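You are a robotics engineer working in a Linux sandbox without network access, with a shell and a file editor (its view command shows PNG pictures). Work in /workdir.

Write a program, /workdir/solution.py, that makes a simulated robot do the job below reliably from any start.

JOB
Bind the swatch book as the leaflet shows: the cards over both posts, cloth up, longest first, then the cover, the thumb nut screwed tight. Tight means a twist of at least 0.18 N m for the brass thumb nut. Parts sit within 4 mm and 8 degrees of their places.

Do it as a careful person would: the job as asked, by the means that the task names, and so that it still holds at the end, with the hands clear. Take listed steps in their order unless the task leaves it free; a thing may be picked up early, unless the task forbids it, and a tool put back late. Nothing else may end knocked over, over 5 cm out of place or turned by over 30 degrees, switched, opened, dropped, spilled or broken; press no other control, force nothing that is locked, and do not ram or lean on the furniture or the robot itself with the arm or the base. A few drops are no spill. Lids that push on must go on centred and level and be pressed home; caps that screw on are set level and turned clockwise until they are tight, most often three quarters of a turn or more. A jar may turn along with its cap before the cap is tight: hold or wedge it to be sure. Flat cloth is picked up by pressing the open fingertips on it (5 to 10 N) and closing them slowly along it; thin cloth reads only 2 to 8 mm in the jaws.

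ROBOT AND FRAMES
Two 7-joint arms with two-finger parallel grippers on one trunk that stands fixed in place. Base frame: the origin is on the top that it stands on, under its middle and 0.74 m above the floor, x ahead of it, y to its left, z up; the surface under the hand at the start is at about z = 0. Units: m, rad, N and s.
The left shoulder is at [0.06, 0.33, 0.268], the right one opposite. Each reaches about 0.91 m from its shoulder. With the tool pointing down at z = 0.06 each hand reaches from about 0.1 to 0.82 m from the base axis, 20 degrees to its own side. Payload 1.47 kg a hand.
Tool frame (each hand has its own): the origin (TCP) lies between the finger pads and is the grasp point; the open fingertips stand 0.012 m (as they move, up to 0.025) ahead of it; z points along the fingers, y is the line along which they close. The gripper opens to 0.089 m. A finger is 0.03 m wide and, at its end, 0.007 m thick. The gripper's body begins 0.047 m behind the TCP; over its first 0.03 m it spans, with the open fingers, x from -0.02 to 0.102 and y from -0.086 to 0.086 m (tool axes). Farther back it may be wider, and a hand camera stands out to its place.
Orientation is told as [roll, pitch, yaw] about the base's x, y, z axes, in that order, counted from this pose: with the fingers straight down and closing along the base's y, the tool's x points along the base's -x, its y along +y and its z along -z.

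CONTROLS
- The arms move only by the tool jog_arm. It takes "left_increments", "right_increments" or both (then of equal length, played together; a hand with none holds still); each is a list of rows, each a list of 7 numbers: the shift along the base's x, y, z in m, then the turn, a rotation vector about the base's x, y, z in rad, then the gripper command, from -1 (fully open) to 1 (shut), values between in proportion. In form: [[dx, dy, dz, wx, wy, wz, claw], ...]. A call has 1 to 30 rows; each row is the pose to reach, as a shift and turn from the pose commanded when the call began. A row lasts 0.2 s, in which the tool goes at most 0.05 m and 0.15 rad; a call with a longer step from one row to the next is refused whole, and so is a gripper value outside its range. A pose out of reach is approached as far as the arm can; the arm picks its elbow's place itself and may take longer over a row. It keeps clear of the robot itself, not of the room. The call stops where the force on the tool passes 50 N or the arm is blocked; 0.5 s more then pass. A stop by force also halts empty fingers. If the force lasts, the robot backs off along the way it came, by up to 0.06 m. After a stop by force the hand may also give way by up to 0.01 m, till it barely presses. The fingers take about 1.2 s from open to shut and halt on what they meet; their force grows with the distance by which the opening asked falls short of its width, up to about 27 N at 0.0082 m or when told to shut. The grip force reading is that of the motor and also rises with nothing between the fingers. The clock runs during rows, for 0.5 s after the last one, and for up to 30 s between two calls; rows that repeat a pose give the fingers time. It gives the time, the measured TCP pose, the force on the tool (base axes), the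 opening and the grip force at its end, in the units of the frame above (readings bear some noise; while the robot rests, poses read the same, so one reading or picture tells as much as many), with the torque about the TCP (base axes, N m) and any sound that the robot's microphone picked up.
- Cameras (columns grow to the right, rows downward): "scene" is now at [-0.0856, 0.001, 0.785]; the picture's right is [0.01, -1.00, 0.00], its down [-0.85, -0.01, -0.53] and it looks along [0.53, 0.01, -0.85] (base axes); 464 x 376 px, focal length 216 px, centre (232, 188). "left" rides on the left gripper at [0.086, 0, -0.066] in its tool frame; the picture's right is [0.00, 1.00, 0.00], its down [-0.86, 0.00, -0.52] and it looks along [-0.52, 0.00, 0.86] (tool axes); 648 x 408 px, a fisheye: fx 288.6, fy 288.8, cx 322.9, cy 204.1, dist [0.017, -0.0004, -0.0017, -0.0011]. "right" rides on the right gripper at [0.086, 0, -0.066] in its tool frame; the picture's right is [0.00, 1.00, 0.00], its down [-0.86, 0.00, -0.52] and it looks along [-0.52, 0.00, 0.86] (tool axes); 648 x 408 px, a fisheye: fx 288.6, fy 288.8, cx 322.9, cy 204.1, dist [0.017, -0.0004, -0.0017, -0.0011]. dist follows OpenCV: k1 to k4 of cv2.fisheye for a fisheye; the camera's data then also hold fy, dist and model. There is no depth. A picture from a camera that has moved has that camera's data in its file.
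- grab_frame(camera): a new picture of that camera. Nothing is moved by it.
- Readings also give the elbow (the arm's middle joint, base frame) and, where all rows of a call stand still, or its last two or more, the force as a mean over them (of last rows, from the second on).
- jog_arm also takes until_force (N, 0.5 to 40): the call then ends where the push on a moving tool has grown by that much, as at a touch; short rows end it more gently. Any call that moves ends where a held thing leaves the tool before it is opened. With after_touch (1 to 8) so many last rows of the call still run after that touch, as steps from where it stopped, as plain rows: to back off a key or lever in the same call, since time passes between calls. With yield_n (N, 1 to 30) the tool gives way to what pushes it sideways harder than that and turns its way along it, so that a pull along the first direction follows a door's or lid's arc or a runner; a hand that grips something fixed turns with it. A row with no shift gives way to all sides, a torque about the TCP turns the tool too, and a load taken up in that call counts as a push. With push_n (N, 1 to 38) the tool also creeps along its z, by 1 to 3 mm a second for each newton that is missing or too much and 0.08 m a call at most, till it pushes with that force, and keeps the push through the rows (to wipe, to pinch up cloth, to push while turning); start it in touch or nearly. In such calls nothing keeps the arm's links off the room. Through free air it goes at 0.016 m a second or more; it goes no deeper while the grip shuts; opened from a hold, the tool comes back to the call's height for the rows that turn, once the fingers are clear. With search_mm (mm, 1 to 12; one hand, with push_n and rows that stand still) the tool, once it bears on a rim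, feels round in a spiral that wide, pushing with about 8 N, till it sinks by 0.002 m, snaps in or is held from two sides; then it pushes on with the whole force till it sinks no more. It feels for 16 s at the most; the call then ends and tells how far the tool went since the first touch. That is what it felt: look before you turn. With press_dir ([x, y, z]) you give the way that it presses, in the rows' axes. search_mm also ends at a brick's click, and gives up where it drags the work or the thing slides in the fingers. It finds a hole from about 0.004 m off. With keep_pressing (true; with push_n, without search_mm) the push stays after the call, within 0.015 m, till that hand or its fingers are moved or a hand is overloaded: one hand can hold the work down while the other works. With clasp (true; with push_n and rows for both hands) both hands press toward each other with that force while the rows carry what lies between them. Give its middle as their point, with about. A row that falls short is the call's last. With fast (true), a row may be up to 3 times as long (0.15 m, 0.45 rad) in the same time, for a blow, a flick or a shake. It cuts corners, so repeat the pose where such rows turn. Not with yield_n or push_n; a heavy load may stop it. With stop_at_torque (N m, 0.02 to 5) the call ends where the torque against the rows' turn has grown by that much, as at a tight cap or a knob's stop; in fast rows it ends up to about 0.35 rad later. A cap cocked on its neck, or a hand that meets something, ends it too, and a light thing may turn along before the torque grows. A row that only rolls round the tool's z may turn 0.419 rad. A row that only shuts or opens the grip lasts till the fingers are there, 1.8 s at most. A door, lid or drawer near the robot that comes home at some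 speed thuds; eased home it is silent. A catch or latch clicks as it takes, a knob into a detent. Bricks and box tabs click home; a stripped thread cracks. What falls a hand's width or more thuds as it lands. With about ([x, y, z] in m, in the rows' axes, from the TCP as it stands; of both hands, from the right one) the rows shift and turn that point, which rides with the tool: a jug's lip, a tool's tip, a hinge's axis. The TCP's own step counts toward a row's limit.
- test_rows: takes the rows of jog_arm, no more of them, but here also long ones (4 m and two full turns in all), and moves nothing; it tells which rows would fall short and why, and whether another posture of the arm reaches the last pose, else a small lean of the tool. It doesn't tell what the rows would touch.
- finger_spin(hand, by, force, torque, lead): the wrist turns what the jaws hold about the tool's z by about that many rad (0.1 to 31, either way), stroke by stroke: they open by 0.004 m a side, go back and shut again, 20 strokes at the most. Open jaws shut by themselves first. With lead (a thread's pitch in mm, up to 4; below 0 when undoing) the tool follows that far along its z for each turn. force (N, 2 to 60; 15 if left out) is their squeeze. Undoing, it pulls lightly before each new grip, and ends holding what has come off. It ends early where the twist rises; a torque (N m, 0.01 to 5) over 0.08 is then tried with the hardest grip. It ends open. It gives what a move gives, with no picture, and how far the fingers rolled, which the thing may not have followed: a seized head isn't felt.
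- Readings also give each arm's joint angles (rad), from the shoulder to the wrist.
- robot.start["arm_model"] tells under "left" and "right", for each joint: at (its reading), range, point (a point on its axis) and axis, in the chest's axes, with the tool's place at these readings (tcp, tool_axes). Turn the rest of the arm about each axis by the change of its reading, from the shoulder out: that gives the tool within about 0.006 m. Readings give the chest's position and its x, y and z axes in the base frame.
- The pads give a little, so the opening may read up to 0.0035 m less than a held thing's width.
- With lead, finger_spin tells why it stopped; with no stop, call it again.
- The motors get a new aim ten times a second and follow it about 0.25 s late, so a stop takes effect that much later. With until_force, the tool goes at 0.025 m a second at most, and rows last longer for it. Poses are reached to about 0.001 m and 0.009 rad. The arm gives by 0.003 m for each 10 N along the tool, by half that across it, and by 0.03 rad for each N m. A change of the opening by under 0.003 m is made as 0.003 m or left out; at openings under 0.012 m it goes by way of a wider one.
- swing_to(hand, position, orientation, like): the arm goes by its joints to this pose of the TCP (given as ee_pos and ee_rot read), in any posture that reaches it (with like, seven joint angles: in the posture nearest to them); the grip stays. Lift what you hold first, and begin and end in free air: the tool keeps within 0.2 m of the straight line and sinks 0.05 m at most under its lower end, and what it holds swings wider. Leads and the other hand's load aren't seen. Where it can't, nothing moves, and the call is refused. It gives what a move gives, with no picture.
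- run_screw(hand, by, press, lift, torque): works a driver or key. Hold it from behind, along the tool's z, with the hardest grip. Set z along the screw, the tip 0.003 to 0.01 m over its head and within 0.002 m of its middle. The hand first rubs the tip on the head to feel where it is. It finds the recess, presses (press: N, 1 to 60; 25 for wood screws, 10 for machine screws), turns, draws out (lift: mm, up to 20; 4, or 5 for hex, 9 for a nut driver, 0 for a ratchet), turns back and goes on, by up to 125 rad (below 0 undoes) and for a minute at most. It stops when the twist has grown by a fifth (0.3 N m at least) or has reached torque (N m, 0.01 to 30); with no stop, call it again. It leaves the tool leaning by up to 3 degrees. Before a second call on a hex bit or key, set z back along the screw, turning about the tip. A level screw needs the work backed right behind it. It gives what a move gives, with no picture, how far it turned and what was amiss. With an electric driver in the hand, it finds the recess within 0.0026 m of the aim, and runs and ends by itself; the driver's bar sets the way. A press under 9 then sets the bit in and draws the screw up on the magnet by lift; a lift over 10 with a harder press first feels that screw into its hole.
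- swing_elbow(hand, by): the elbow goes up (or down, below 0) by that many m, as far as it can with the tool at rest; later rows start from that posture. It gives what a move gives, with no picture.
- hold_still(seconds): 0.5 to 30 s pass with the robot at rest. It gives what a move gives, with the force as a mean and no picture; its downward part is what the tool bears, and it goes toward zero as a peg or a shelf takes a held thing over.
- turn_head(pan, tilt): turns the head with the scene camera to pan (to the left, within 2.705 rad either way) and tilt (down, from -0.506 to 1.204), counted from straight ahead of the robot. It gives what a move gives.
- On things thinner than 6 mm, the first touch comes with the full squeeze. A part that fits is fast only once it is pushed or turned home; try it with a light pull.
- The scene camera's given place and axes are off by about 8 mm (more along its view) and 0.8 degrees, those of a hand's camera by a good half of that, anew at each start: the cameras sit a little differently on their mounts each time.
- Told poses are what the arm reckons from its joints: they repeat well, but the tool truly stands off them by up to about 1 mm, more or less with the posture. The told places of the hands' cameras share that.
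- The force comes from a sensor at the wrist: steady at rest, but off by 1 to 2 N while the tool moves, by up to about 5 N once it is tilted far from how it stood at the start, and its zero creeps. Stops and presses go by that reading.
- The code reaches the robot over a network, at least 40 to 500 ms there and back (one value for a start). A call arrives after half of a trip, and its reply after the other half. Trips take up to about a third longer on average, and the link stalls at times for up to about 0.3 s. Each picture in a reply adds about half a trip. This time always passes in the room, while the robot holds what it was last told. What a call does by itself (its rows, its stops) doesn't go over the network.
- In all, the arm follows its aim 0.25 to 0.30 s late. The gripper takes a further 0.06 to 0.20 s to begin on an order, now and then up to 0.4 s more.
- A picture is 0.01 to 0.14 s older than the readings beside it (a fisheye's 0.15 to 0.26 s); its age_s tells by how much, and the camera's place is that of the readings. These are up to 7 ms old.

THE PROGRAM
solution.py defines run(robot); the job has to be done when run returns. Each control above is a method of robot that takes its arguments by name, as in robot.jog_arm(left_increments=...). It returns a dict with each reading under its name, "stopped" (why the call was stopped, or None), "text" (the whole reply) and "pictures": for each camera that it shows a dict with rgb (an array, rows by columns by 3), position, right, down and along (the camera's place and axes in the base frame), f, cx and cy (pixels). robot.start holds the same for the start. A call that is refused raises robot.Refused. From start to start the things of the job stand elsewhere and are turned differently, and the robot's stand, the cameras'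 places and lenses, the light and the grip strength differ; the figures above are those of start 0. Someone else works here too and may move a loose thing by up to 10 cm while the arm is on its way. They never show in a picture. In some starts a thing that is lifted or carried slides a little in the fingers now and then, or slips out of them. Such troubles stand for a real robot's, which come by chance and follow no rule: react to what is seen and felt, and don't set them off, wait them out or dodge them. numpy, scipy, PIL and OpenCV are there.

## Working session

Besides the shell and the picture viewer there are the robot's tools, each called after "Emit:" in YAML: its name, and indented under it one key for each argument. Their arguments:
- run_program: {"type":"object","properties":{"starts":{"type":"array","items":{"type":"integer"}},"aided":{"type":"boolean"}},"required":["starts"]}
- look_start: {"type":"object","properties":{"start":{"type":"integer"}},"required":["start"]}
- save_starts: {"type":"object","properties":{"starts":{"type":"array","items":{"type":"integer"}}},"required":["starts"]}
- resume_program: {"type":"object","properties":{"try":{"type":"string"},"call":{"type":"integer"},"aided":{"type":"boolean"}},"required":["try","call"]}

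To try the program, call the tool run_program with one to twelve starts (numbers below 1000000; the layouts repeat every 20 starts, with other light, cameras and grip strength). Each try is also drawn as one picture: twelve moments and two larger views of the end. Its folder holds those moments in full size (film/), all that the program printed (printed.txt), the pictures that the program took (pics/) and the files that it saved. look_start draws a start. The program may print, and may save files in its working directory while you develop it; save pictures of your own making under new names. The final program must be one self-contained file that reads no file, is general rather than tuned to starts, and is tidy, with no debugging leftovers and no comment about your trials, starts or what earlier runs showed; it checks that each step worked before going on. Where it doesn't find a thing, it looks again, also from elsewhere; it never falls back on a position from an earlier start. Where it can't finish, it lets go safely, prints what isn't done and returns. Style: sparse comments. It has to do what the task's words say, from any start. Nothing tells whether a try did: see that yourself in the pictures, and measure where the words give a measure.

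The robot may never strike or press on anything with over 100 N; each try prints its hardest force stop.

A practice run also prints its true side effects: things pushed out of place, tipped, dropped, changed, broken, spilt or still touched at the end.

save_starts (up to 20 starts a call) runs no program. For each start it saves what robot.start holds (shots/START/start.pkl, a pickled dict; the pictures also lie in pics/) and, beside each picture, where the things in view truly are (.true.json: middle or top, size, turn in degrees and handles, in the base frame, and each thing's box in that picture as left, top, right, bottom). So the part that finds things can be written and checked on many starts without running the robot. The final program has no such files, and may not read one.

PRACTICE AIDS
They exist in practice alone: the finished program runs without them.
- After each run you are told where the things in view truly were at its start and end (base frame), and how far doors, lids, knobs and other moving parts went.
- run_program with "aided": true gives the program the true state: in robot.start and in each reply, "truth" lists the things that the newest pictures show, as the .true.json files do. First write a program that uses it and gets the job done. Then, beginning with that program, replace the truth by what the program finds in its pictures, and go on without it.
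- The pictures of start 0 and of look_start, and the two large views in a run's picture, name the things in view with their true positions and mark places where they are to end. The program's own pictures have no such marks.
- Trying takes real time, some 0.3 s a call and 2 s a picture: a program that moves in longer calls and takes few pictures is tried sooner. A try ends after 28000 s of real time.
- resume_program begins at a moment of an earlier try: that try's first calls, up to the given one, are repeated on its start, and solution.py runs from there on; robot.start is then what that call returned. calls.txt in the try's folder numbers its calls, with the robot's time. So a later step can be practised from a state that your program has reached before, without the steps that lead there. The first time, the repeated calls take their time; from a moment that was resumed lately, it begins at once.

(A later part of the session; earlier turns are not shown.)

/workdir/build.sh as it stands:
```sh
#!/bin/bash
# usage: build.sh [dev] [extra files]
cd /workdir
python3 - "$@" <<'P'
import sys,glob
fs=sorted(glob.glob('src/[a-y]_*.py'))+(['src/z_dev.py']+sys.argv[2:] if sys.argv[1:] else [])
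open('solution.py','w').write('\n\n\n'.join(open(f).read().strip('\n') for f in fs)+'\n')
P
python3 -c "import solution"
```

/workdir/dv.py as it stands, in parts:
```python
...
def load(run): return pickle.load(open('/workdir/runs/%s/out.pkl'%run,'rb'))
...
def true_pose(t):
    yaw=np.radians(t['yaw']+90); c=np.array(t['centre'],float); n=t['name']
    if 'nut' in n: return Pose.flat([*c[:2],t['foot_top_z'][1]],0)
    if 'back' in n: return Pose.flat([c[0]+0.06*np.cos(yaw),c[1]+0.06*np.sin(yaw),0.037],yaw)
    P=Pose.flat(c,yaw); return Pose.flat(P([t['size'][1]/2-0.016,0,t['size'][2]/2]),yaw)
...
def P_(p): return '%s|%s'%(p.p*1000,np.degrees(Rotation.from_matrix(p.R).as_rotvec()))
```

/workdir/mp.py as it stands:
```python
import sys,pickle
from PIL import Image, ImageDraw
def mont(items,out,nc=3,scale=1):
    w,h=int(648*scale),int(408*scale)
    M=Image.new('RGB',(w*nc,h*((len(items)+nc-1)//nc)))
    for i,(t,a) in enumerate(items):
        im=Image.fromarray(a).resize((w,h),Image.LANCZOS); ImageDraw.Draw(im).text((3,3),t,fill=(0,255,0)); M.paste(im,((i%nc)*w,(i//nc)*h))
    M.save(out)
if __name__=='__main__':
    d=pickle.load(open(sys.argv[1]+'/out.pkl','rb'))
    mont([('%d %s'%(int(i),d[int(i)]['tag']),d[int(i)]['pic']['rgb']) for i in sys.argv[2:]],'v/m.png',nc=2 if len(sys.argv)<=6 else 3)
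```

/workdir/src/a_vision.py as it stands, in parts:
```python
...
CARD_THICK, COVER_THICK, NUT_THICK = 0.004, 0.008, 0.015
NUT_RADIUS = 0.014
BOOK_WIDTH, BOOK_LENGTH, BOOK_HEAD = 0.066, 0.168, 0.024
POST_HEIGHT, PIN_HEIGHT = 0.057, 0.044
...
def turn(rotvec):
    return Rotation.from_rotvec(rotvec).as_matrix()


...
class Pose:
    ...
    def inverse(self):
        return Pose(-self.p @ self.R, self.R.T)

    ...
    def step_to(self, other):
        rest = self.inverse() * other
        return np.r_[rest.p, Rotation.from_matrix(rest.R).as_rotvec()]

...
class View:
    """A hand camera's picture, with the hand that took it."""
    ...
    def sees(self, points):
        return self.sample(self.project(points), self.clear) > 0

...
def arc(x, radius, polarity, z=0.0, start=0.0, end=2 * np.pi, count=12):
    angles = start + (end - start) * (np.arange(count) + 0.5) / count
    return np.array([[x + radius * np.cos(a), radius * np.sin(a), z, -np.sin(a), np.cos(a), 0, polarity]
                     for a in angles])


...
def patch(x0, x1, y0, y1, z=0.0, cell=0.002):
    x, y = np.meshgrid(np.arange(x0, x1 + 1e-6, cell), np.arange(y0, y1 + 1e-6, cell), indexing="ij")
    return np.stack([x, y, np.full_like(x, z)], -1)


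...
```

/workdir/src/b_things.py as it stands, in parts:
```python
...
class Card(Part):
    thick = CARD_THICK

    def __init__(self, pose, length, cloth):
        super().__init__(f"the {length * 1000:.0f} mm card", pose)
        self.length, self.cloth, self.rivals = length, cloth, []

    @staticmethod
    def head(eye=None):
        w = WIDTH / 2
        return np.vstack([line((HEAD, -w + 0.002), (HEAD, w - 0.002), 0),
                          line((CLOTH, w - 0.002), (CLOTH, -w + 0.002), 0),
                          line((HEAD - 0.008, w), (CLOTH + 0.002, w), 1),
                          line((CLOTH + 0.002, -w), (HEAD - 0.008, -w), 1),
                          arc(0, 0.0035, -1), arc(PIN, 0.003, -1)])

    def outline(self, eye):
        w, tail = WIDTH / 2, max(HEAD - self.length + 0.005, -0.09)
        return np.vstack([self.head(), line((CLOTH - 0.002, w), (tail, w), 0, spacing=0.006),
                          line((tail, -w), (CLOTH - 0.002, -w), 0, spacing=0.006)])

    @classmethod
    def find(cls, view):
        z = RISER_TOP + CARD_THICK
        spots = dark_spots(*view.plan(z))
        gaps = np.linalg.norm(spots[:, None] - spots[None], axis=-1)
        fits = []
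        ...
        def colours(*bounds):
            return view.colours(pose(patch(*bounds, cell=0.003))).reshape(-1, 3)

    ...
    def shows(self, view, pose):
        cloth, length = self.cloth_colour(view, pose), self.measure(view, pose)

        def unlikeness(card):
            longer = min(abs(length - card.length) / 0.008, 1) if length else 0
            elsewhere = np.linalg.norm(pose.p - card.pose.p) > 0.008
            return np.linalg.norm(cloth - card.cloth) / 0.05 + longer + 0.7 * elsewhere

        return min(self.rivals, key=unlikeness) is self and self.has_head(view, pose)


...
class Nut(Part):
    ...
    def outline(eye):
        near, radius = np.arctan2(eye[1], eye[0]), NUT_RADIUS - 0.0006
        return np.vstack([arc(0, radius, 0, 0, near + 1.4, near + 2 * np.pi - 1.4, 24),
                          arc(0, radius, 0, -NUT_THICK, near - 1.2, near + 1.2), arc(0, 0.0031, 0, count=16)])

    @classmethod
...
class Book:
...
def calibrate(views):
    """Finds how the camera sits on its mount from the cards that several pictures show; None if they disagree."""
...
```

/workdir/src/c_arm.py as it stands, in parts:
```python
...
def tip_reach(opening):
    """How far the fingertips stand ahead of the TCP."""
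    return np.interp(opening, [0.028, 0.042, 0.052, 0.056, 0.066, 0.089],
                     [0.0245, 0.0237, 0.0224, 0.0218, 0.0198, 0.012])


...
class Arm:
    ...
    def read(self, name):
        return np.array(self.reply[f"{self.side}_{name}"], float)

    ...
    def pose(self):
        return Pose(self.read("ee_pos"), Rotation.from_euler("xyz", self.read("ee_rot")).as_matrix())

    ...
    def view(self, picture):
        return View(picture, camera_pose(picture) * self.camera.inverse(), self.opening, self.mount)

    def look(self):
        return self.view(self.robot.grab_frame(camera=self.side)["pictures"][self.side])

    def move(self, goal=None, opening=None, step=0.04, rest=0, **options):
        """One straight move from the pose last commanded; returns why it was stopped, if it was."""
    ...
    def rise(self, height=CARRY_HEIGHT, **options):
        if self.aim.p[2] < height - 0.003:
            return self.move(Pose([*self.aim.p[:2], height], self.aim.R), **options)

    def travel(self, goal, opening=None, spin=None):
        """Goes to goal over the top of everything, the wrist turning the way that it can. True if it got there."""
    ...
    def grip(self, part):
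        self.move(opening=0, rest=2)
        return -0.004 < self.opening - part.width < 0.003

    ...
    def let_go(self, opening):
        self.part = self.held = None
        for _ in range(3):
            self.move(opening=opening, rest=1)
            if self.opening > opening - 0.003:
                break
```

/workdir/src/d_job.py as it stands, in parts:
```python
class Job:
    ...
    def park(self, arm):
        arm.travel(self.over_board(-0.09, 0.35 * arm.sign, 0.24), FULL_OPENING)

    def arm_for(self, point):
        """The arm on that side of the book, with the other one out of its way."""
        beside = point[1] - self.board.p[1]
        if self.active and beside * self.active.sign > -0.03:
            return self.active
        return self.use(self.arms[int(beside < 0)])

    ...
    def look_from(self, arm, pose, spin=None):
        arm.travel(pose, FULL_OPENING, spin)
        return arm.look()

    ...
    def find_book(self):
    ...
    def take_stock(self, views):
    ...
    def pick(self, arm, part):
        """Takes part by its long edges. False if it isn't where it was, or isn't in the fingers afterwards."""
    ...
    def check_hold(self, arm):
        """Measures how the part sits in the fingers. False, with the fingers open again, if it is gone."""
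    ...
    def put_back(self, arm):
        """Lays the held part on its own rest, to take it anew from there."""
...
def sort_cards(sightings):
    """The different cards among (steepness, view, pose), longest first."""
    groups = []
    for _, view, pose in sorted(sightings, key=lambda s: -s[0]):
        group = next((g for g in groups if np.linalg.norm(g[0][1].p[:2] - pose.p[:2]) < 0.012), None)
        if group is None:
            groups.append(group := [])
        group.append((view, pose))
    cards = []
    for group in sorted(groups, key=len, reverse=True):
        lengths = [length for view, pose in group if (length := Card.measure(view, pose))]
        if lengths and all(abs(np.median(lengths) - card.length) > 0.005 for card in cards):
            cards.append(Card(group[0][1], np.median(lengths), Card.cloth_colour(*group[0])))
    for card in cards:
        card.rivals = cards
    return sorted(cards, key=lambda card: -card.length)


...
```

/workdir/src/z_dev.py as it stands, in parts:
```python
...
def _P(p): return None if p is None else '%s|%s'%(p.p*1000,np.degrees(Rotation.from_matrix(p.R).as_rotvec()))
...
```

```bash
cd /workdir && cat >> dv.py <<'E'
def calib_views(d):
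    m={e['side']:e['mount'] for e in d}
    return [View(e['pic'],Pose(*e['hand']),e['opening'],m[e['side']]) for e in d if 'calibrate' in e['tag']]
class FakeJob(Job):
    def __init__(s,d):
        t=next(e['truth']['swatch book back'] for e in d if 'swatch book back' in e['truth']); s.board=true_pose(t); s.book=Book(s.board); s.parts=[]
    def search_views(s,c): return iter([])
E
cat > t16.py <<'E'
from dv import *
for run in sys.argv[1:]:
    d=load(run); j=FakeJob(d); j.take_stock(calib_views(d)); print(run)
    for p in j.parts: print('  ',p.name,P_(p.pose),getattr(p,'cloth',''))
E
python3 t16.py 013_start5 013_start11 | cut -c1-110
```

```text
013_start5
   the 150 mm card [393.31  84.71  38.97]|[-0.   -0.   -0.25] [-0.05  0.08  0.15]
   the 139 mm card [ 488.03 -190.1    40.88]|[ 0.   -0.   -1.01] [0.29 0.11 0.19]
   the 131 mm card [487.97 253.46  41.35]|[-0.   -0.    0.39] [0.04 0.1  0.38]
   the 117 mm card [360.29 169.19  39.22]|[-0.   -0.    0.18] [-0.03 -0.2   0.22]
   the 106 mm card [ 488.47 -104.96   39.53]|[-0.   -0.    0.13] [0.22 0.38 0.29]
   the 95 mm card [488.3  169.44  40.23]|[-0.   -0.    0.47] [ 0.13 -0.18  0.17]
   the 84 mm card [ 327.44 -105.23   40.1 ]|[-0.   -0.   -0.17] [-0.01 -0.    0.01]
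   the 73 mm card [315.57 253.57  39.21]|[-0.   -0.    0.24] [ 0.42 -0.06  0.2 ]
   the 66 mm card [487.91  84.68  38.39]|[ 0.   -0.   -0.11] [ 0.22 -0.1   0.38]
   the cover [ 293.36 -189.78   40.75]|[ 0.    0.   -0.16] 
   the thumb nut [ 361.08 -274.42   42.  ]|[0. 0. 0.] 
013_start11
   the 151 mm card [393.07  83.97  39.31]|[-0.   -0.   -0.21] [-0.06  0.09  0.16]
   the 139 mm card [ 486.74 -191.09   42.2 ]|[ 0.   -0.   -0.49] [0.28 0.11 0.18]
   the 132 mm card [488.18 254.77  39.27]|[ 0.    0.   -0.05] [0.04 0.11 0.38]
   the 118 mm card [358.99 169.99  39.22]|[0.   0.   0.06] [-0.03 -0.19  0.21]
   the 107 mm card [ 486.6  -104.97   39.42]|[-0.   -0.   -0.18] [0.18 0.4  0.29]
   the 96 mm card [487.68 169.79  39.63]|[-0.   -0.   -0.11] [ 0.14 -0.19  0.18]
   the 85 mm card [ 326.42 -105.61   39.65]|[ 0.   -0.   -0.28] [-0.01 -0.    0.01]
   the 74 mm card [315.2  254.89  38.87]|[ 0.    0.   -0.07] [ 0.42 -0.05  0.19]
   the 66 mm card [486.74  84.76  38.89]|[ 0.   -0.   -0.08] [ 0.22 -0.09  0.37]
   the cover [ 292.24 -190.15   42.49]|[-0.   -0.   -0.19] 
   the thumb nut [ 359.93 -275.51   42.  ]|[0. 0. 0.] 
```

```bash
cd /workdir && for s in 0 2 4 5 10 11; do f=runs/013_start$s/log.txt; echo "== $s search:$(grep -c search_mm $f) lowers:$(grep -c '## lower' $f) lowercalls:$(grep -c ' lower<' $f) put_back:$(grep -c '## put_back' $f) press:$(grep -c '## press_home' $f)"; grep '## lower' $f | awk -F'[][]' '{split($2,a," "); printf "(%.1f %.1f)",a[1],a[2]} END{print ""}'; grep '## check_hold' $f | awk -F'[][]' '{split($2,a," ");split($4,b," "); split($5,c," "); if(b[2]>1.5||b[2]<-1.5||c[2]<0.6) print "   ",$0}' | cut -c1-110 | head -12; done
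```

```text
== 0 search:1 lowers:11 lowercalls:20 put_back:0 press:0
(-0.0 0.3)(-0.7 0.7)(0.0 -0.0)(0.3 0.2)(-0.4 0.1)(-0.1 -0.2)(0.1 -0.2)(0.8 0.6)(1.1 -0.5)(0.7 -0.3)(0.2 0.4)
== 2 search:2 lowers:11 lowercalls:23 put_back:0 press:0
(-0.4 -0.2)(-0.3 0.6)(0.6 0.7)(-0.0 -0.2)(0.3 0.2)(0.0 -0.1)(-0.2 0.0)(0.2 0.0)(1.3 1.2)(0.7 0.3)(-0.2 0.2)
    147 ## check_hold -> True [  9.96  -0.04 -12.22]|[-0.46 -3.42 -0.13] (best 0.74 of 41)
    314 ## check_hold -> True [ 11.11   0.57 -11.67]|[-0.06  1.51  0.  ] (best 0.71 of 41)
    340 ## check_hold -> True [  0.89   0.   -16.36]|[-0.06  0.08  0.  ] (best 0.49 of 41)
    342 ## check_hold -> True [  0.89   0.   -16.36]|[-0.06  0.08  0.  ] (best 0.48 of 41)
    344 ## check_hold -> True [  0.89   0.   -16.36]|[-0.06  0.08  0.  ] (best 0.50 of 41)
    351 ## check_hold -> True [  0.89   0.   -16.36]|[-0.06  0.08  0.  ] (best 0.49 of 41)
== 4 search:0 lowers:11 lowercalls:15 put_back:0 press:0
(0.1 -0.3)(0.3 -0.3)(-0.1 -0.2)(0.6 0.1)(0.4 0.5)(0.8 -0.4)(0.3 0.6)(0.4 -0.2)(0.3 -0.1)(0.9 0.0)(0.3 0.5)
    45 ## check_hold -> True [  6.97   1.01 -11.81]|[-0.31 -2.79  0.08] (best 0.76 of 41)
    47 ## check_hold -> True [  6.98   1.02 -11.86]|[-0.28 -2.8   0.11] (best 0.74 of 41)
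    54 ## check_hold -> True [  6.91   1.01 -11.75]|[-0.22 -2.8   0.1 ] (best 0.70 of 41)
== 5 search:0 lowers:7 lowercalls:9 put_back:0 press:0
(-0.5 -0.3)(-0.1 0.6)(0.6 -0.1)(-0.4 -0.4)(-0.0 0.0)(-0.0 -0.3)(0.2 -0.2)
    108 ## check_hold -> True [  6.32  -0.29 -13.35]|[ 0.28 -6.08  0.12] (best 0.76 of 41)
    115 ## check_hold -> True [  6.33  -0.28 -13.31]|[ 0.22 -6.12  0.05] (best 0.71 of 41)
    200 ## check_hold -> True [  6.21  -0.31 -12.66]|[ 0.53 -1.67  0.17] (best 0.74 of 41)
== 10 search:0 lowers:7 lowercalls:9 put_back:0 press:0
(0.5 0.1)(-0.0 0.7)(0.1 -0.3)(0.3 -0.5)(0.3 -0.1)(-0.0 0.4)(-0.0 0.6)
== 11 search:0 lowers:7 lowercalls:7 put_back:0 press:0
(-0.7 -0.7)(0.5 0.5)(0.4 -0.5)(0.8 -0.5)(-0.5 -0.2)(0.3 -0.3)(-0.5 0.2)
    138 ## check_hold -> True [  7.88   0.54 -12.82]|[-0.19 -2.11 -0.32] (best 0.81 of 41)
```

```bash
cd /workdir && cat > t17.py <<'E'
from dv import *
# any jump of a part that is not being handled
for run in sys.argv[1:]:
    d=load(run); last={}
    for i,e in enumerate(d):
        for n,t in e['truth'].items():
            c=np.array(t['centre'])
            if n in last and np.linalg.norm(c-last[n])>0.003 and np.linalg.norm(c[:2]-e['hand'][0][:2])>0.075 or n in last and np.linalg.norm(c-last[n])>0.003 and not e['part'] and c[2]<0.045 and 'check_seated' not in e['tag']:
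                print(run,i,e['tag'],n,last[n],c*1000,t['yaw'])
            last[n]=c
E
python3 t17.py 013_start{0,2,4,5,10,11} | cut -c1-160 | head -20; ls runs; python3 - <<'E'
import pickle,numpy as np
d=pickle.load(open('/workdir/runs/011_start10/out.pkl','rb'))
print(len(d),d[0].keys())
for i,e in enumerate(d): print(i,e.get('tag'),e['side'],[ (np.round(t['centre'],3).tolist(),t['yaw']) for t in (e['truth'].values() if isinstance(e['truth'],dict) else e['truth']) if 'blue' in t['name']])
E
grep -n '' runs/011_start10/printed.txt | head -30 | cut -c1-200
```

```text
013_start0 20 look_at_book<check_seated<add green swatch card [0.38 0.04 0.05] [380.  40.  39.] -90.0
013_start0 30 look_at_book<check_seated<add orange swatch card [0.39 0.04 0.05] [385.  40.  43.] -90.0
013_start0 40 look_at_book<check_seated<add cream swatch card [0.39 0.04 0.05] [391.  40.  47.] -90.0
013_start0 48 look_at_book<check_seated<add blue swatch card [0.4  0.04 0.06] [397.  40.  51.] -90.0
013_start2 20 look_at_book<check_seated<add green swatch card [ 0.38 -0.01  0.05] [380. -10.  39.] -90.0
013_start2 30 look_at_book<check_seated<add orange swatch card [ 0.39 -0.01  0.05] [386. -10.  43.] -90.0
013_start2 40 look_at_book<check_seated<add cream swatch card [ 0.39 -0.01  0.05] [391. -10.  47.] -90.0
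013_start2 48 look_at_book<check_seated<add blue swatch card [ 0.4  -0.01  0.06] [397. -10.  51.] -90.0
013_start2 58 look_at_book<check_seated<add yellow swatch card [ 0.4  -0.01  0.06] [402. -10.  55.] -90.0
013_start2 114 look_at_book<screw<add brass thumb nut [ 0.44 -0.01  0.1 ] [422.  77.  35.] -105.0
013_start4 20 look_at_book<check_seated<add green swatch card [ 0.38 -0.01  0.05] [380. -11.  39.] -90.0
013_start4 30 look_at_book<check_seated<add orange swatch card [ 0.39 -0.01  0.05] [386. -11.  43.] -89.0
013_start4 40 look_at_book<check_seated<add cream swatch card [ 0.39 -0.01  0.06] [391. -10.  47.] -90.0
013_start4 48 look_at_book<check_seated<add blue swatch card [ 0.4  -0.01  0.06] [397. -11.  51.] -90.0
013_start5 20 look_at_book<check_seated<add green swatch card [ 0.38 -0.01  0.05] [380. -10.  39.] -90.0
013_start5 30 look_at_book<check_seated<add orange swatch card [ 0.39 -0.01  0.05] [386. -10.  43.] -91.0
013_start5 40 look_at_book<check_seated<add cream swatch card [ 0.39 -0.01  0.05] [391. -11.  47.] -90.0
013_start5 48 look_at_book<check_seated<add blue swatch card [ 0.4  -0.01  0.06] [397. -11.  51.] -90.0
013_start5 58 look_at_book<check_seated<add yellow swatch card [ 0.4  -0.01  0.06] [402. -11.  55.] -90.0
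013_start10 20 look_at_book<check_seated<add green swatch card [ 0.38 -0.06  0.05] [380. -59.  39.] -90.0
002_start0
003_start0
004_start0
005_start0
006_start0
006_start1
006_start2
006_start3
007_start1
008_start1
009_start1
010_start0
010_start2
010_start4
010_start5
010_start6
010_start7
010_start8
010_start9
011_start0
011_start10
011_start11
011_start2
011_start4
011_start5
012_start1
013_start0
013_start10
013_start11
013_start2
013_start4
013_start5
5 dict_keys(['tag', 'what', 'side', 'pic', 'truth', 'last'])
0 survey left [([0.315, 0.12, 0.038], -90.0)]
1 slid left [([0.316, 0.12, 0.102], -90.0)]
2 slid left [([0.335, 0.165, 0.029], -90.0)]
3 slid left [([0.335, 0.165, 0.029], -90.0)]
4 slid left [([0.335, 0.165, 0.029], -90.0)]
```

```bash
cd /workdir && ls runs/011_start10; grep -n -i -B2 -A12 'blue' runs/011_start10/log.txt 2>/dev/null | cut -c1-170 | head -70; python3 mp.py runs/011_start10 1 2
```

```text
calls.txt
ev.txt
film
film.png
log.txt
out.pkl
pics
printed.txt
solution.py
```

View /workdir/v/m.png

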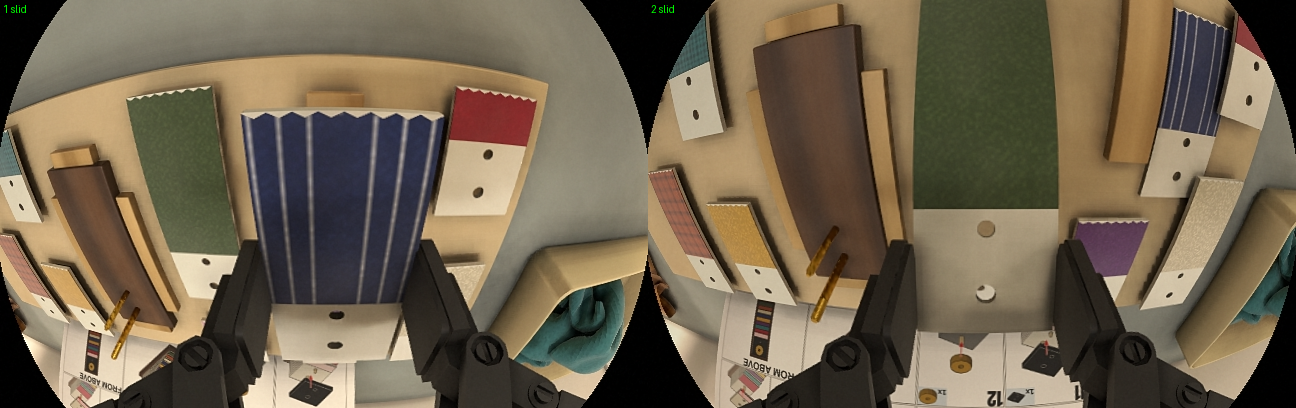

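```bash
cd /workdir && head -40 runs/011_start10/ev.txt | cut -c1-200; wc -l runs/011_start10/log.txt; head -50 runs/011_start10/log.txt | cut -c1-160; tail -40 runs/011_start10/solution.py
```

```text
89.1 SLID blue s 4 mid d=[-0. -0. -4.  0.  0.] op=0.0521
128.0 SLID green  6 head d=[  7.   0. -36.   1.  33.] op=0.0521
129.6 MOVED blue swatch c 6 head [0.315, 0.12, 0.038]->[0.335, 0.165, 0.029] yaw -90.0 tilt 0
132.5 SLID green  6 head d=[-1. -1.  3. -0. -3.] op=0.0521
320.1 SLID green  21 mid d=[ 0. -0. -3. -0.  0.] op=0.0521
450.2 SLID cream  32 head d=[ 0. -1. -4. -0.  3.] op=0.0517
287 runs/011_start10/log.txt
1.9  right [ 0.34 -0.39  0.22] -> [0.3398, -0.3903, 0.2195] [0.003, -0.002, 0.002] F [0.1, 0.1, 0.1] [-0.01, 0.0, 0.0] op 0.0887 0.1 ] []
3.7  left [0.38 0.09 0.26] -> [0.3796, 0.0901, 0.2597] [0.0, 0.0, 0.0] F [0.0, -0.1, -0.1] [0.01, 0.0, 0.0] op 0.0887 0.0 ] []
6.5 0 head left [0.383 0.035 0.1  ] -> [0.3827, 0.0345, 0.0998] [0.001, 0.002, 0.0] F [-0.1, 0.0, 0.2] [0.0, -0.02, 0.0] op 0.0699 0.1 ] []
7.9 0 head left [0.383 0.035 0.051] -> [0.3834, 0.0345, 0.0507] [0.0, 0.0, 0.0] F [0.1, 0.0, -0.2] [0.0, 0.02, 0.0] op 0.0699 0.1 ] []
10.2 0 head left [0.383 0.035 0.051] -> [0.3829, 0.0348, 0.0512] [0.0, 0.0, 0.0] F [0.2, 0.1, -0.2] [-0.01, 0.05, 0.0] op 0.0517 27.0 ] []
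11.6 0 head left [0.383 0.035 0.13 ] -> [0.3828, 0.0353, 0.1298] [0.0, 0.0, 0.0] F [-0.1, 0.0, 0.3] [-0.02, -0.02, 0.0] op 0.0517 27.2 ] [([0.332, 0.036, 0.117]
13.4 0 head left [0.413 0.115 0.13 ] -> [0.4129, 0.1152, 0.1299] [0.0, 0.0, 0.0] F [0.1, -0.1, -0.4] [0.02, 0.0, 0.0] op 0.0517 27.1 ] [([0.362, 0.115, 0.117], 
15.0 0 head left [0.383 0.035 0.13 ] -> [0.383, 0.0352, 0.1298] [0.0, 0.0, 0.0] F [0.3, -0.3, -0.4] [0.04, 0.03, 0.0] op 0.0517 26.9 ] [([0.332, 0.035, 0.117], 
16.3 0 head left [0.383 0.035 0.12 ] -> [0.3831, 0.0348, 0.1201] [0.0, 0.0, 0.0] F [0.3, -0.4, -0.3] [0.05, 0.03, 0.0] op 0.0517 27.3 ] [([0.332, 0.035, 0.107],
17.7 0 head left [0.383 0.035 0.07 ] -> [0.3833, 0.0349, 0.0698] [0.0, 0.0, 0.0] F [0.3, 0.0, -0.4] [-0.01, 0.03, 0.0] op 0.0517 27.3 ] []
19.5 0 head left [0.383  0.035  0.0515] -> [0.3832, 0.0349, 0.0515] [0.0, 0.0, 0.0] F [0.1, -0.2, -0.3] [0.02, 0.01, 0.01] op 0.0517 27.4 ] []
21.4 0 head left [0.383  0.035  0.0515] -> [0.3831, 0.035, 0.0515] [0.0, 0.0, 0.0] F [0.0, -0.2, -0.1] [0.03, 0.0, 0.0] op 0.0695 0.1 ] []
22.8 0 head left [0.383 0.035 0.1  ] -> [0.3826, 0.0352, 0.1] [-0.002, -0.002, 0.0] F [0.3, -0.2, -0.3] [0.04, 0.05, 0.0] op 0.0695 0.0 ] []
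24.5 1 head left [0.3495 0.12   0.1   ] -> [0.3488, 0.1201, 0.0999] [-0.002, -0.002, 0.0] F [0.3, 0.0, 0.2] [0.01, 0.04, 0.0] op 0.0695 0.0 ] []
25.9 1 head left [0.3495 0.12   0.051 ] -> [0.3494, 0.1201, 0.051] [0.0, 0.0, 0.0] F [-0.2, -0.1, 0.2] [0.02, -0.02, 0.01] op 0.0695 0.0 ] []
28.2 1 head left [0.3495 0.12   0.051 ] -> [0.3496, 0.12, 0.0512] [0.0, 0.0, 0.0] F [0.1, -0.1, 0.2] [0.01, 0.03, 0.01] op 0.0517 27.1 ] []
29.6 1 head left [0.3495 0.12   0.13  ] -> [0.35, 0.1198, 0.1306] [-0.002, -0.002, 0.0] F [0.4, 0.1, 0.1] [-0.04, 0.04, 0.01] op 0.0517 27.1 ] [([0.316, 0.12, 0
31.3 1 head left [0.3795 0.2    0.13  ] -> [0.3788, 0.2002, 0.1301] [-0.002, 0.0, 0.0] F [0.1, -0.4, -0.6] [0.06, 0.0, 0.01] op 0.0517 27.0 ] [([0.345, 0.201, 0
32.9 1 head left [0.3495 0.12   0.13  ] -> [0.3497, 0.1193, 0.1302] [0.0, 0.0, 0.0] F [0.0, 0.1, 0.0] [-0.02, -0.01, 0.0] op 0.0517 26.9 ] [([0.316, 0.119, 0.11
34.1 1 head left [0.3495 0.12   0.12  ] -> [0.3491, 0.1199, 0.1203] [0.0, 0.0, -0.002] F [0.5, -0.1, -0.3] [0.01, 0.05, 0.0] op 0.0517 27.2 ] [([0.315, 0.12, 0.
35.6 1 head left [0.3495 0.12   0.07  ] -> [0.3495, 0.1193, 0.0705] [0.0, 0.0, 0.0] F [0.2, -0.2, -0.1] [0.02, 0.02, 0.01] op 0.0517 27.6 ] []
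37.4 1 head left [0.3495 0.12   0.0515] -> [0.3497, 0.1198, 0.0512] [0.0, 0.0, 0.0] F [0.2, -0.1, -0.3] [0.01, 0.03, 0.01] op 0.0517 26.9 ] []
39.3 1 head left [0.3495 0.12   0.0515] -> [0.3497, 0.1198, 0.0514] [0.0, 0.0, 0.0] F [0.4, -0.2, -0.1] [0.02, 0.05, 0.01] op 0.0695 0.1 ] []
40.9 1 head left [0.3495 0.12   0.1   ] -> [0.3491, 0.1204, 0.1] [-0.002, -0.002, 0.0] F [0.2, 0.1, -0.6] [-0.03, 0.03, -0.01] op 0.0695 0.1 ] []
43.5 2 head left [0.479 0.205 0.1  ] -> [0.4781, 0.2041, 0.0996] [0.0, 0.0, -0.002] F [0.2, -0.2, -0.2] [0.02, 0.03, 0.0] op 0.0695 0.0 ] []
45.0 2 head left [0.479 0.205 0.051] -> [0.4784, 0.2039, 0.052] [0.0, 0.0, -0.002] F [0.5, -0.3, 0.0] [0.03, 0.07, 0.01] op 0.0695 0.1 ] []
47.2 2 head left [0.479 0.205 0.051] -> [0.4789, 0.2046, 0.0509] [0.0, 0.0, 0.0] F [0.2, -0.2, -0.1] [0.03, 0.03, 0.0] op 0.0521 27.9 ] []
49.4 2 head left [0.479 0.205 0.13 ] -> [0.4788, 0.2054, 0.1289] [0.0, 0.0, 0.0] F [0.1, -0.2, -0.7] [0.02, 0.01, 0.01] op 0.0521 27.7 ] [([0.439, 0.206, 0.116]
51.2 2 head left [0.509 0.285 0.13 ] -> [0.509, 0.2855, 0.1301] [0.0, 0.0, 0.0] F [0.0, -0.2, -0.4] [0.02, 0.0, 0.0] op 0.0521 27.8 ] [([0.469, 0.286, 0.117], -
52.9 2 head left [0.479 0.205 0.13 ] -> [0.4783, 0.2048, 0.1292] [0.0, 0.0, 0.0] F [0.2, -0.1, -0.5] [0.01, 0.03, 0.01] op 0.0521 27.3 ] [([0.438, 0.205, 0.117]
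54.1 2 head left [0.479 0.205 0.12 ] -> [0.479, 0.205, 0.1194] [0.0, 0.0, 0.0] F [0.1, 0.1, -0.3] [-0.01, 0.0, 0.0] op 0.0521 27.4 ] [([0.439, 0.205, 0.106], -9
55.5 2 head left [0.479 0.205 0.07 ] -> [0.4791, 0.2045, 0.0695] [0.0, -0.002, 0.0] F [0.3, -0.1, -0.1] [0.0, 0.04, 0.01] op 0.0521 27.3 ] []
57.4 2 head left [0.479  0.205  0.0515] -> [0.4788, 0.2049, 0.0512] [0.0, -0.002, 0.0] F [0.0, -0.1, -0.5] [0.0, -0.01, 0.0] op 0.0521 27.1 ] []
59.2 2 head left [0.479  0.205  0.0515] -> [0.4787, 0.2049, 0.0511] [0.0, 0.0, 0.0] F [0.1, -0.2, -0.3] [0.02, 0.0, 0.01] op 0.0695 0.0 ] []
60.7 2 head left [0.479 0.205 0.1  ] -> [0.4787, 0.2049, 0.0998] [0.0, -0.002, 0.0] F [0.4, 0.0, -0.6] [-0.01, 0.04, 0.01] op 0.0695 0.1 ] []
63.7 3 mid left [0.332 0.035 0.1  ] -> [0.3324, 0.0356, 0.0997] [0.0, 0.0, 0.0] F [0.2, 0.0, 0.0] [-0.01, 0.02, 0.0] op 0.0695 0.2 ] []
66.0 3 mid left [0.332 0.035 0.051] -> [0.3321, 0.0344, 0.0507] [0.0, 0.0, 0.0] F [0.4, 0.0, 0.0] [-0.01, 0.06, 0.0] op 0.0695 0.0 ] []
68.2 3 mid left [0.332 0.035 0.051] -> [0.332, 0.0346, 0.0509] [0.0, 0.0, 0.0] F [0.1, -0.1, 0.0] [0.02, 0.02, 0.01] op 0.0517 27.8 ] []
69.7 3 mid left [0.332 0.035 0.13 ] -> [0.3322, 0.0344, 0.1307] [0.0, 0.0, 0.0] F [-0.2, -0.1, -0.5] [0.02, -0.03, 0.0] op 0.0517 28.1 ] [([0.333, 0.035, 0.118]
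71.3 3 mid left [0.362 0.115 0.13 ] -> [0.3614, 0.1153, 0.1304] [0.0, 0.0, 0.0] F [0.0, 0.0, -0.2] [0.0, 0.0, 0.01] op 0.0517 27.5 ] [([0.362, 0.116, 0.118], -9
72.9 3 mid left [0.332 0.035 0.13 ] -> [0.3316, 0.0344, 0.1303] [0.0, 0.0, 0.0] F [0.3, -0.1, -0.4] [-0.01, 0.04, 0.0] op 0.0517 27.6 ] [([0.332, 0.035, 0.117],
74.2 3 mid left [0.332 0.035 0.12 ] -> [0.3321, 0.0343, 0.1206] [0.0, 0.0, 0.0] F [0.3, -0.2, -0.3] [0.03, 0.05, 0.01] op 0.0517 27.6 ] [([0.333, 0.035, 0.108],
75.6 3 mid left [0.332 0.035 0.07 ] -> [0.3323, 0.0349, 0.0704] [0.0, 0.0, 0.0] F [0.3, 0.0, -0.6] [-0.01, 0.03, 0.01] op 0.0517 27.7 ] []
77.5 3 mid left [0.332  0.035  0.0515] -> [0.3322, 0.0347, 0.0518] [0.0, 0.0, 0.0] F [0.1, 0.1, -0.4] [-0.03, 0.01, 0.01] op 0.0517 27.8 ] []
79.3 3 mid left [0.332  0.035  0.0515] -> [0.3322, 0.0347, 0.0517] [0.0, 0.0, 0.0] F [0.1, 0.1, 0.1] [-0.02, 0.01, 0.01] op 0.0695 0.0 ] []
80.7 3 mid left [0.332 0.035 0.1  ] -> [0.3319, 0.0349, 0.0998] [-0.002, -0.002, 0.0] F [0.1, 0.1, -0.2] [-0.02, 0.02, 0.0] op 0.0695 0.1 ] []
82.4 4 mid left [0.316 0.12  0.1  ] -> [0.3163, 0.1199, 0.1006] [-0.002, -0.002, 0.0] F [0.0, 0.3, -0.4] [-0.04, 0.0, 0.01] op 0.0695 0.0 ] []
83.8 4 mid left [0.316 0.12  0.051] -> [0.3161, 0.1203, 0.0511] [0.001, 0.002, 0.0] F [0.4, -0.1, 0.0] [0.01, 0.05, 0.0] op 0.0695 0.0 ] []
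86.0 4 mid left [0.316 0.12  0.051] -> [0.3162, 0.1203, 0.0514] [0.0, 0.0, 0.0] F [0.1, 0.0, 0.3] [-0.01, 0.0, 0.0] op 0.0517 28.0 ] []
87.5 4 mid left [0.316 0.12  0.13 ] -> [0.3158, 0.1195, 0.1303] [0.0, -0.002, 0.0] F [-0.3, 0.1, -0.2] [-0.02, -0.03, 0.0] op 0.0517 27.3 ] [([0.315, 0.12, 0.11
        d=p-s.p; w=Rot.from_matrix(R@s.R.T).as_rotvec()
        n=max(1,int(np.ceil(max(np.linalg.norm(d)/step,np.linalg.norm(w)/0.13))))
        rows=[[*(d*(i/n)),*(w*(i/n)),g] for i in range(1,n+1)]
        rows+=[rows[-1]]*hold
        r=s.r.jog_arm(**{s.side+'_increments':[[float(x) for x in q] for q in rows]},**kw)
        p0=s.p; s.p,s.R,s.g,s.last=p,R,g,r
        if r['stopped'] and 'line' in r['stopped']: s.p=p0+d*np.dot(s.pos-p0,d)/np.dot(d,d)
        elif r['stopped'] or 'push_n' in kw or 'short' in r['text']: s.sync()
        note(r,s.side)
        LOG.append(' '.join(map(str,(r['time_s'],ST['tag'],s.side,np.round(p,4),'->',r[s.side+'_ee_pos'],r[s.side+'_ee_rot'],'F',r[s.side+'_force'],r[s.side+'_wrist_torque'],'op',r[s.side+'_opening'],r[s.side+'_finger_force'],r['text'].split('head pan')[1][22:].replace('\n',' / ')[:110],[(t['centre'],t['yaw'],t['tilt']) for t in r['truth'] if t['name']==ST['held']]))))
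        return r
def run(robot):
    try: job(robot)
    finally:
        pickle.dump(OUT,open('out.pkl','wb')); open('log.txt','w').write('\n'.join(LOG)); open('ev.txt','w').write('\n'.join(EV)+'\n')

def job(robot):
    a=Arm(robot,'left'); b=Arm(robot,'right'); note(robot.start)
    def snap(a,name,what=None):
        r=robot.grab_frame(camera=a.side); note(r); OUT.append(dict(tag=name,what=what,side=a.side,pic=r['pictures'][a.side],truth=dict(T),last={k:v for k,v in a.last.items() if k not in('truth','pictures')}))
    back=np.array(T['swatch book back']['centre'])
    b.go([0.34,back[1]-0.33,0.22],[0,0,0])
    a.go([back[0],back[1]+0.15,0.26],[0,0,0],hold=2); snap(a,'survey')
    home={n:dict(T[n]) for n in T}
    for k in range(36):
        n=['green','blue','cream'][k%3]+' swatch card'; mid=(k//3)%2
        t=T[n]; L=t['size'][1]
        if np.linalg.norm(np.array(t['centre'])-home[n]['centre'])>0.012 or abs(t['yaw']+90)>3 or t['tilt']>2: continue
        x=t['centre'][0]+(0 if mid else L/2-0.025); y=t['centre'][1]
        ST['tag']='%d mid'%k if mid else '%d head'%k
        a.go([x,y,0.10],g=G(0.07)); a.go([x,y,0.051]); a.go(g=1,hold=2); ST['held']=n; ST['rel']=None; note(a.last,'left')
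        n0=len(EV)
        for p in ([x,y,0.13],[x+0.03,y+0.08,0.13],[x,y,0.13],[x,y,0.12]):
            a.go(p)
            if a.last['left_opening']<0.04: break
        if len(EV)>n0: snap(a,'slid',n)
        if a.last['left_opening']<0.04:
            a.go(g=G(0.07),hold=3); EV.append('LOST %s %s %s %s'%(n,T[n]['centre'],T[n]['yaw'],T[n]['tilt'])); snap(a,'lost',n); ST['held']=None; continue
        ST['held']=None; ST['just']=n
        a.go([home[n]['centre'][0]+(0 if mid else L/2-0.025),home[n]['centre'][1],0.07]); a.go([*a.p[:2],0.0515],step=0.005,until_force=10); a.go(g=G(0.07),hold=1); a.go([*a.p[:2],0.10])
```

```bash
cd /workdir && for s in 0 2 4 5 10 11; do echo == $s $(tail -1 runs/011_start$s/log.txt | cut -c1-14); cut -c1-130 runs/011_start$s/ev.txt; done; for f in runs/010_start*/ev.txt; do echo == $f; cut -c1-130 $f; done 2>/dev/null; python3 t17.py 013_start{0,2,4,5,10,11} 012_start1| grep -v check_seated | cut -c1-160 | head
```

```text
== 0 628.0 35 mid l
29.0 SLID blue s 1 head d=[-0. -0. -8.  0. 11.] op=0.0521
114.6 SLID green  6 head d=[-0.  0. -3.  0.  2.] op=0.0517
132.4 SLID blue s 7 head d=[ 0.  0. -2.  0.  2.] op=0.0517
148.8 SLID cream  8 head d=[ 1. -1. -4.  0.  4.] op=0.0521
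231.7 SLID blue s 13 head d=[ 1.  1. -4.  0.  6.] op=0.0521
511.3 SLID cream  29 mid d=[ 1.  1. -6.  0.  0.] op=0.0521
529.5 SLID green  30 head d=[-0.  0. -2.  0.  1.] op=0.0521
583.8 SLID green  33 mid d=[ 0. -0. -3.  0. -1.] op=0.0521
== 2 525.2 35 mid l
100.5 SLID green  6 head d=[ 1. -1. -8. -0.  7.] op=0.052
129.2 SLID cream  8 head d=[ 1.  0. -4.  0.  4.] op=0.052
== 4 561.4 35 mid l
44.3 SLID cream  2 head d=[ 0. -0. -2.  0.  2.] op=0.0517
60.4 SLID green  3 mid d=[-1.  0. -4. -0.  0.] op=0.0519
255.6 SLID blue s 16 mid d=[ 1.  0. -4.  0.  0.] op=0.0519
554.5 SLID cream  35 mid d=[ 0. -0. -3.  0.  0.] op=0.0519
== 5 657.0 35 mid l
646.7 SLID cream  35 mid d=[ 0. -0. -6.  0.  0.] op=0.052
649.6 SLID cream  35 mid d=[-1.  1. -3.  0.  0.] op=0.052
== 10 504.4 35 mid l
89.1 SLID blue s 4 mid d=[-0. -0. -4.  0.  0.] op=0.0521
128.0 SLID green  6 head d=[  7.   0. -36.   1.  33.] op=0.0521
129.6 MOVED blue swatch c 6 head [0.315, 0.12, 0.038]->[0.335, 0.165, 0.029] yaw -90.0 tilt 0
132.5 SLID green  6 head d=[-1. -1.  3. -0. -3.] op=0.0521
320.1 SLID green  21 mid d=[ 0. -0. -3. -0.  0.] op=0.0521
450.2 SLID cream  32 head d=[ 0. -1. -4. -0.  3.] op=0.0517
== 11 520.6 35 mid l
40.1 SLID cream  2 head d=[-1. -0. -4.  0.  4.] op=0.0519
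335.0 SLID cream  23 mid d=[ 0. -1. -5.  0.  0.] op=0.0519
377.8 SLID cream  26 head d=[ 1.  0. -4.  0.  4.] op=0.0519
427.2 SLID cream  29 mid d=[-0. -0. -6. -1.  1.] op=0.0519
441.1 SLID green  30 head d=[ 0.  1. -3.  0.  3.] op=0.0516
== runs/010_start0/ev.txt
156.3 SLID yellow carry d=[-0. -1. -2. -0.  3.] op=0.0521
END brass thumb nut 1
== runs/010_start2/ev.txt
196.1 SLID red sw carry d=[-0.  0. -1.  0.  2.] op=0.052
END brass thumb nut 1
== runs/010_start4/ev.txt
search teal  at 0.0927 -> 0.0775 in 4 s  it sank and bears again, or i
pressed through 0.0772
216.6 SLID red sw carry d=[-0.  0. -4.  0.  5.] op=0.0519
pressed through 0.0915
260.2 SLID black  carry d=[ 0.  1. -6.  0.  3.] op=0.0519
END brass thumb nut 1
== runs/010_start5/ev.txt
54.3 SLID green  lift d=[  7.   1. -36.   0.  31.] op=0.052
63.8 SLID green  down d=[-1.  0.  3.  0. -2.] op=0.052
pressed through 0.0742
67.1 SLID green  down d=[-1. -1.  1.  0. -2.] op=0.052
pressed through 0.0700
70.7 SLID green  down d=[-3.  1.  4. -0. -4.] op=0.052
88.1 SLID green  search d=[-1. -1.  4.  0. -4.] op=0.052
search green at 0.0591 -> 0.0512 in 16 s it sank and bears again, or is
105.4 SLID green  search d=[ -7.  -1.  16.   0. -17.] op=0.052
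search green at 0.0512 -> 0.0122 in 14 s 
159.0 SLID cream  carry d=[ 0. -0. -4.  0.  4.] op=0.052
174.7 SLID cream  search d=[-1.  0.  1.  0. -2.] op=0.052
search cream at 0.0910 -> 0.0481 in 8 s it sank and bears again, or is
261.3 SLID purple down d=[ 0. -1. -1.  0.  2.] op=0.052
pressed through 0.0933
END brass thumb nut 1
== runs/010_start6/ev.txt
search blue  at 0.0934 -> 0.0526 in 6 s it sank and bears again, or is
pressed through 0.0932
END brass thumb nut 1
== runs/010_start7/ev.txt
pressed through 0.0934
search purpl at 0.0778 -> 0.0619 in 6 s it sank and bears again, or is
pressed through 0.0941
END brass thumb nut 1
== runs/010_start8/ev.txt
pressed through 0.0935
pressed through 0.0783
pressed through 0.0934
END brass thumb nut 1
== runs/010_start9/ev.txt
pressed through 0.0935
pressed through 0.0937
pressed through 0.0775
END brass thumb nut 1
013_start2 114 look_at_book<screw<add brass thumb nut [ 0.44 -0.01  0.1 ] [422.  77.  35.] -105.0
```

```bash
cd /workdir && cp -r src src_v1 && python3 - <<'E'
p='src/a_vision.py'; s=open(p).read()
s=s.replace("NUT_RADIUS = 0.014\n","NUT_RADIUS, BOSS_RADIUS, BOSS_HEIGHT = 0.014, 0.007, 0.004\n")
open(p,'w').write(s)
p='src/b_things.py'; s=open(p).read()
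a=s.index("    @staticmethod\n    def cloth_colour"); b=s.index("    @staticmethod\n    def measure")
s=s[:a]+'''    @staticmethod
    def cloth_colour(view, pose):
        """The cloth's hue and lightness against the white of the head; None where that isn't in view."""
        cloth = pose(patch(-0.044, -0.034, -0.02, 0.02, cell=0.001))
        white = pose(patch(-0.028, -0.018, -0.02, 0.02))
        if min(view.sees(cloth).mean(), view.sees(white).mean()) < 0.4:
            return None
        cloth, white = (view.colours(points)[view.sees(points)] for points in (cloth, white))
        red, green, blue = cloth.mean(0) / (np.percentile(white, 65, 0) + 1)
        return np.array([red - green, green - blue, (red + green + blue) / 6])

'''+s[b:]
s=s.replace("        return min(self.rivals, key=unlikeness) is self and","        return cloth is not None and min(self.rivals, key=unlikeness) is self and")
s=s.replace('''        near, radius = np.arctan2(eye[1], eye[0]), NUT_RADIUS - 0.0006
        return np.vstack([arc(0, radius, 0, 0, near + 1.4, near + 2 * np.pi - 1.4, 24),
                          arc(0, radius, 0, -NUT_THICK, near - 1.2, near + 1.2), arc(0, 0.0031, 0, count=16)])
''','''        near, radius = np.arctan2(eye[1], eye[0]), NUT_RADIUS - 0.0002
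        return np.vstack([arc(0, radius, 0, count=36), arc(0, 0.0031, 0, count=16),
                          arc(0, radius, 0, BOSS_HEIGHT - NUT_THICK, near - 1.1, near + 1.1)])
''')
open(p,'w').write(s)
p='src/d_job.py'; s=open(p).read()
s=s.replace('''        if lengths and all(abs(np.median(lengths) - card.length) > 0.005 for card in cards):
            cards.append(Card(group[0][1], np.median(lengths), Card.cloth_colour(*group[0])))
''','''        cloths = [cloth for view, pose in group if (cloth := Card.cloth_colour(view, pose)) is not None]
        if lengths and cloths and all(abs(np.median(lengths) - card.length) > 0.005 for card in cards):
            cards.append(Card(group[0][1], np.median(lengths), np.median(cloths, 0)))
''')
open(p,'w').write(s)
E
python3 t16.py 013_start5 013_start11 | cut -c1-110
cat > x1.py <<'E'
def _exp(self):
    self.find_book()
    for arm in self.arms: self.park(arm)
    self.take_stock([view for arm in self.arms for view in self.calibrate(arm)])
    for part in (self.parts[8],self.parts[9],self.parts[10],self.parts[3]):
        giver=self.arm_for(part.pose.p); taker=self.arms[giver.sign>0]
        nut=isinstance(part,Nut)
        pg=Job.plan_grip
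        if nut: self.plan_grip=lambda p:(p.pose*Pose(-0.006*Z),0.046,False)
        else: part.grip_at=0.005
        ok=self.pick(giver,part)
        if nut: del self.plan_grip
        giver.rise(); 
        meet=np.array([0.42,self.board.p[1],0.3])
        for arm,off in ((giver,0.02),(taker,0.1)):
            r=arm.travel(Pose(meet+0.2*arm.sign*Y)); r2=arm.move(Pose(meet+off*arm.sign*Y,turn(-arm.sign*np.pi/2*X)),rest=2)
            print(arm.side,r,r2,_P(arm.pose),arm.read('joint angles'),arm.read('elbow'))
        self.check_hold(giver)
        under=giver.pose*giver.held*Pose(-part.thick*Z,turn(np.pi*X))
        xg=giver.held.inverse().p[0]
        depth=0.007 if nut else part.thick+0.005
        goal=under*Pose((0 if nut else xg-0.034,0,tip_reach(part.width)-depth))
        if nut: goal=goal*Pose(0.001*Z)
        print(taker.move(goal*Pose(0.03*Z),part.width+0.018,rest=2)); taker.look()
        print(taker.move(goal,step=0.004,until_force=4),taker.pose.step_to(goal)*1000)
        print('grip',taker.grip(part),taker.opening,taker.read('force'),giver.read('force'))
        taker.part,taker.held=part,taker.pose.inverse()*under
        giver.let_go(part.width+0.018); giver.move(giver.aim*Pose(0.08*Z)); taker.look()
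        self.park(giver); self.active=taker
        taker.move(Pose(meet+0.1*taker.sign*Y)); taker.look()
        self.put_back(taker)
        for o in ((0,0,0.14),(0.02,0.03,0.085),(-0.05,0,0.24),(0.04,0.1,0.24)):
            self.look_from(taker,Pose((*(part.home.p[:2]+o[:2]),o[2])))
        self.robot.grab_frame(camera='scene')
Job.run=_exp
E
./build.sh dev x1.py
```

```text
013_start5
   the 150 mm card [393.31  84.71  38.97]|[-0.   -0.   -0.25] [-0.05  0.09  0.19]
   the 139 mm card [ 488.03 -190.1    40.88]|[ 0.   -0.   -1.01] [0.3  0.1  0.22]
   the 131 mm card [487.97 253.46  41.35]|[-0.   -0.    0.39] [0.04 0.1  0.38]
   the 117 mm card [360.29 169.19  39.22]|[-0.   -0.    0.18] [-0.03 -0.18  0.22]
   the 106 mm card [ 488.47 -104.96   39.53]|[-0.   -0.    0.13] [0.19 0.38 0.29]
   the 95 mm card [488.3  169.44  40.23]|[-0.   -0.    0.47] [ 0.15 -0.2   0.22]
   the 84 mm card [ 327.44 -105.23   40.1 ]|[-0.   -0.   -0.17] [-0.17 -0.05  0.21]
   the 73 mm card [315.57 253.57  39.21]|[-0.   -0.    0.24] [ 0.42 -0.06  0.2 ]
   the 66 mm card [487.91  84.68  38.39]|[ 0.   -0.   -0.11] [ 0.24 -0.1   0.38]
   the cover [ 293.36 -189.78   40.75]|[ 0.    0.   -0.16] 
   the thumb nut [ 360.93 -274.08   42.  ]|[0. 0. 0.] 
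013_start11
   the 151 mm card [393.07  83.97  39.31]|[-0.   -0.   -0.21] [-0.06  0.09  0.18]
   the 139 mm card [ 486.74 -191.09   42.2 ]|[ 0.   -0.   -0.49] [0.29 0.1  0.22]
   the 132 mm card [488.18 254.77  39.27]|[ 0.    0.   -0.05] [0.04 0.09 0.4 ]
   the 118 mm card [358.99 169.99  39.22]|[0.   0.   0.06] [-0.03 -0.18  0.21]
   the 107 mm card [ 486.6  -104.97   39.42]|[-0.   -0.   -0.18] [0.18 0.38 0.28]
   the 96 mm card [487.68 169.79  39.63]|[-0.   -0.   -0.11] [ 0.14 -0.21  0.21]
   the 85 mm card [ 326.42 -105.61   39.65]|[ 0.   -0.   -0.28] [-0.19 -0.05  0.2 ]
   the 74 mm card [315.2  254.89  38.87]|[ 0.    0.   -0.07] [ 0.42 -0.05  0.19]
   the 66 mm card [486.74  84.76  38.89]|[ 0.   -0.   -0.08] [ 0.21 -0.09  0.37]
   the cover [ 292.24 -190.15   42.49]|[-0.   -0.   -0.19] 
   the thumb nut [ 359.85 -275.32   42.  ]|[0. 0. 0.] 
```

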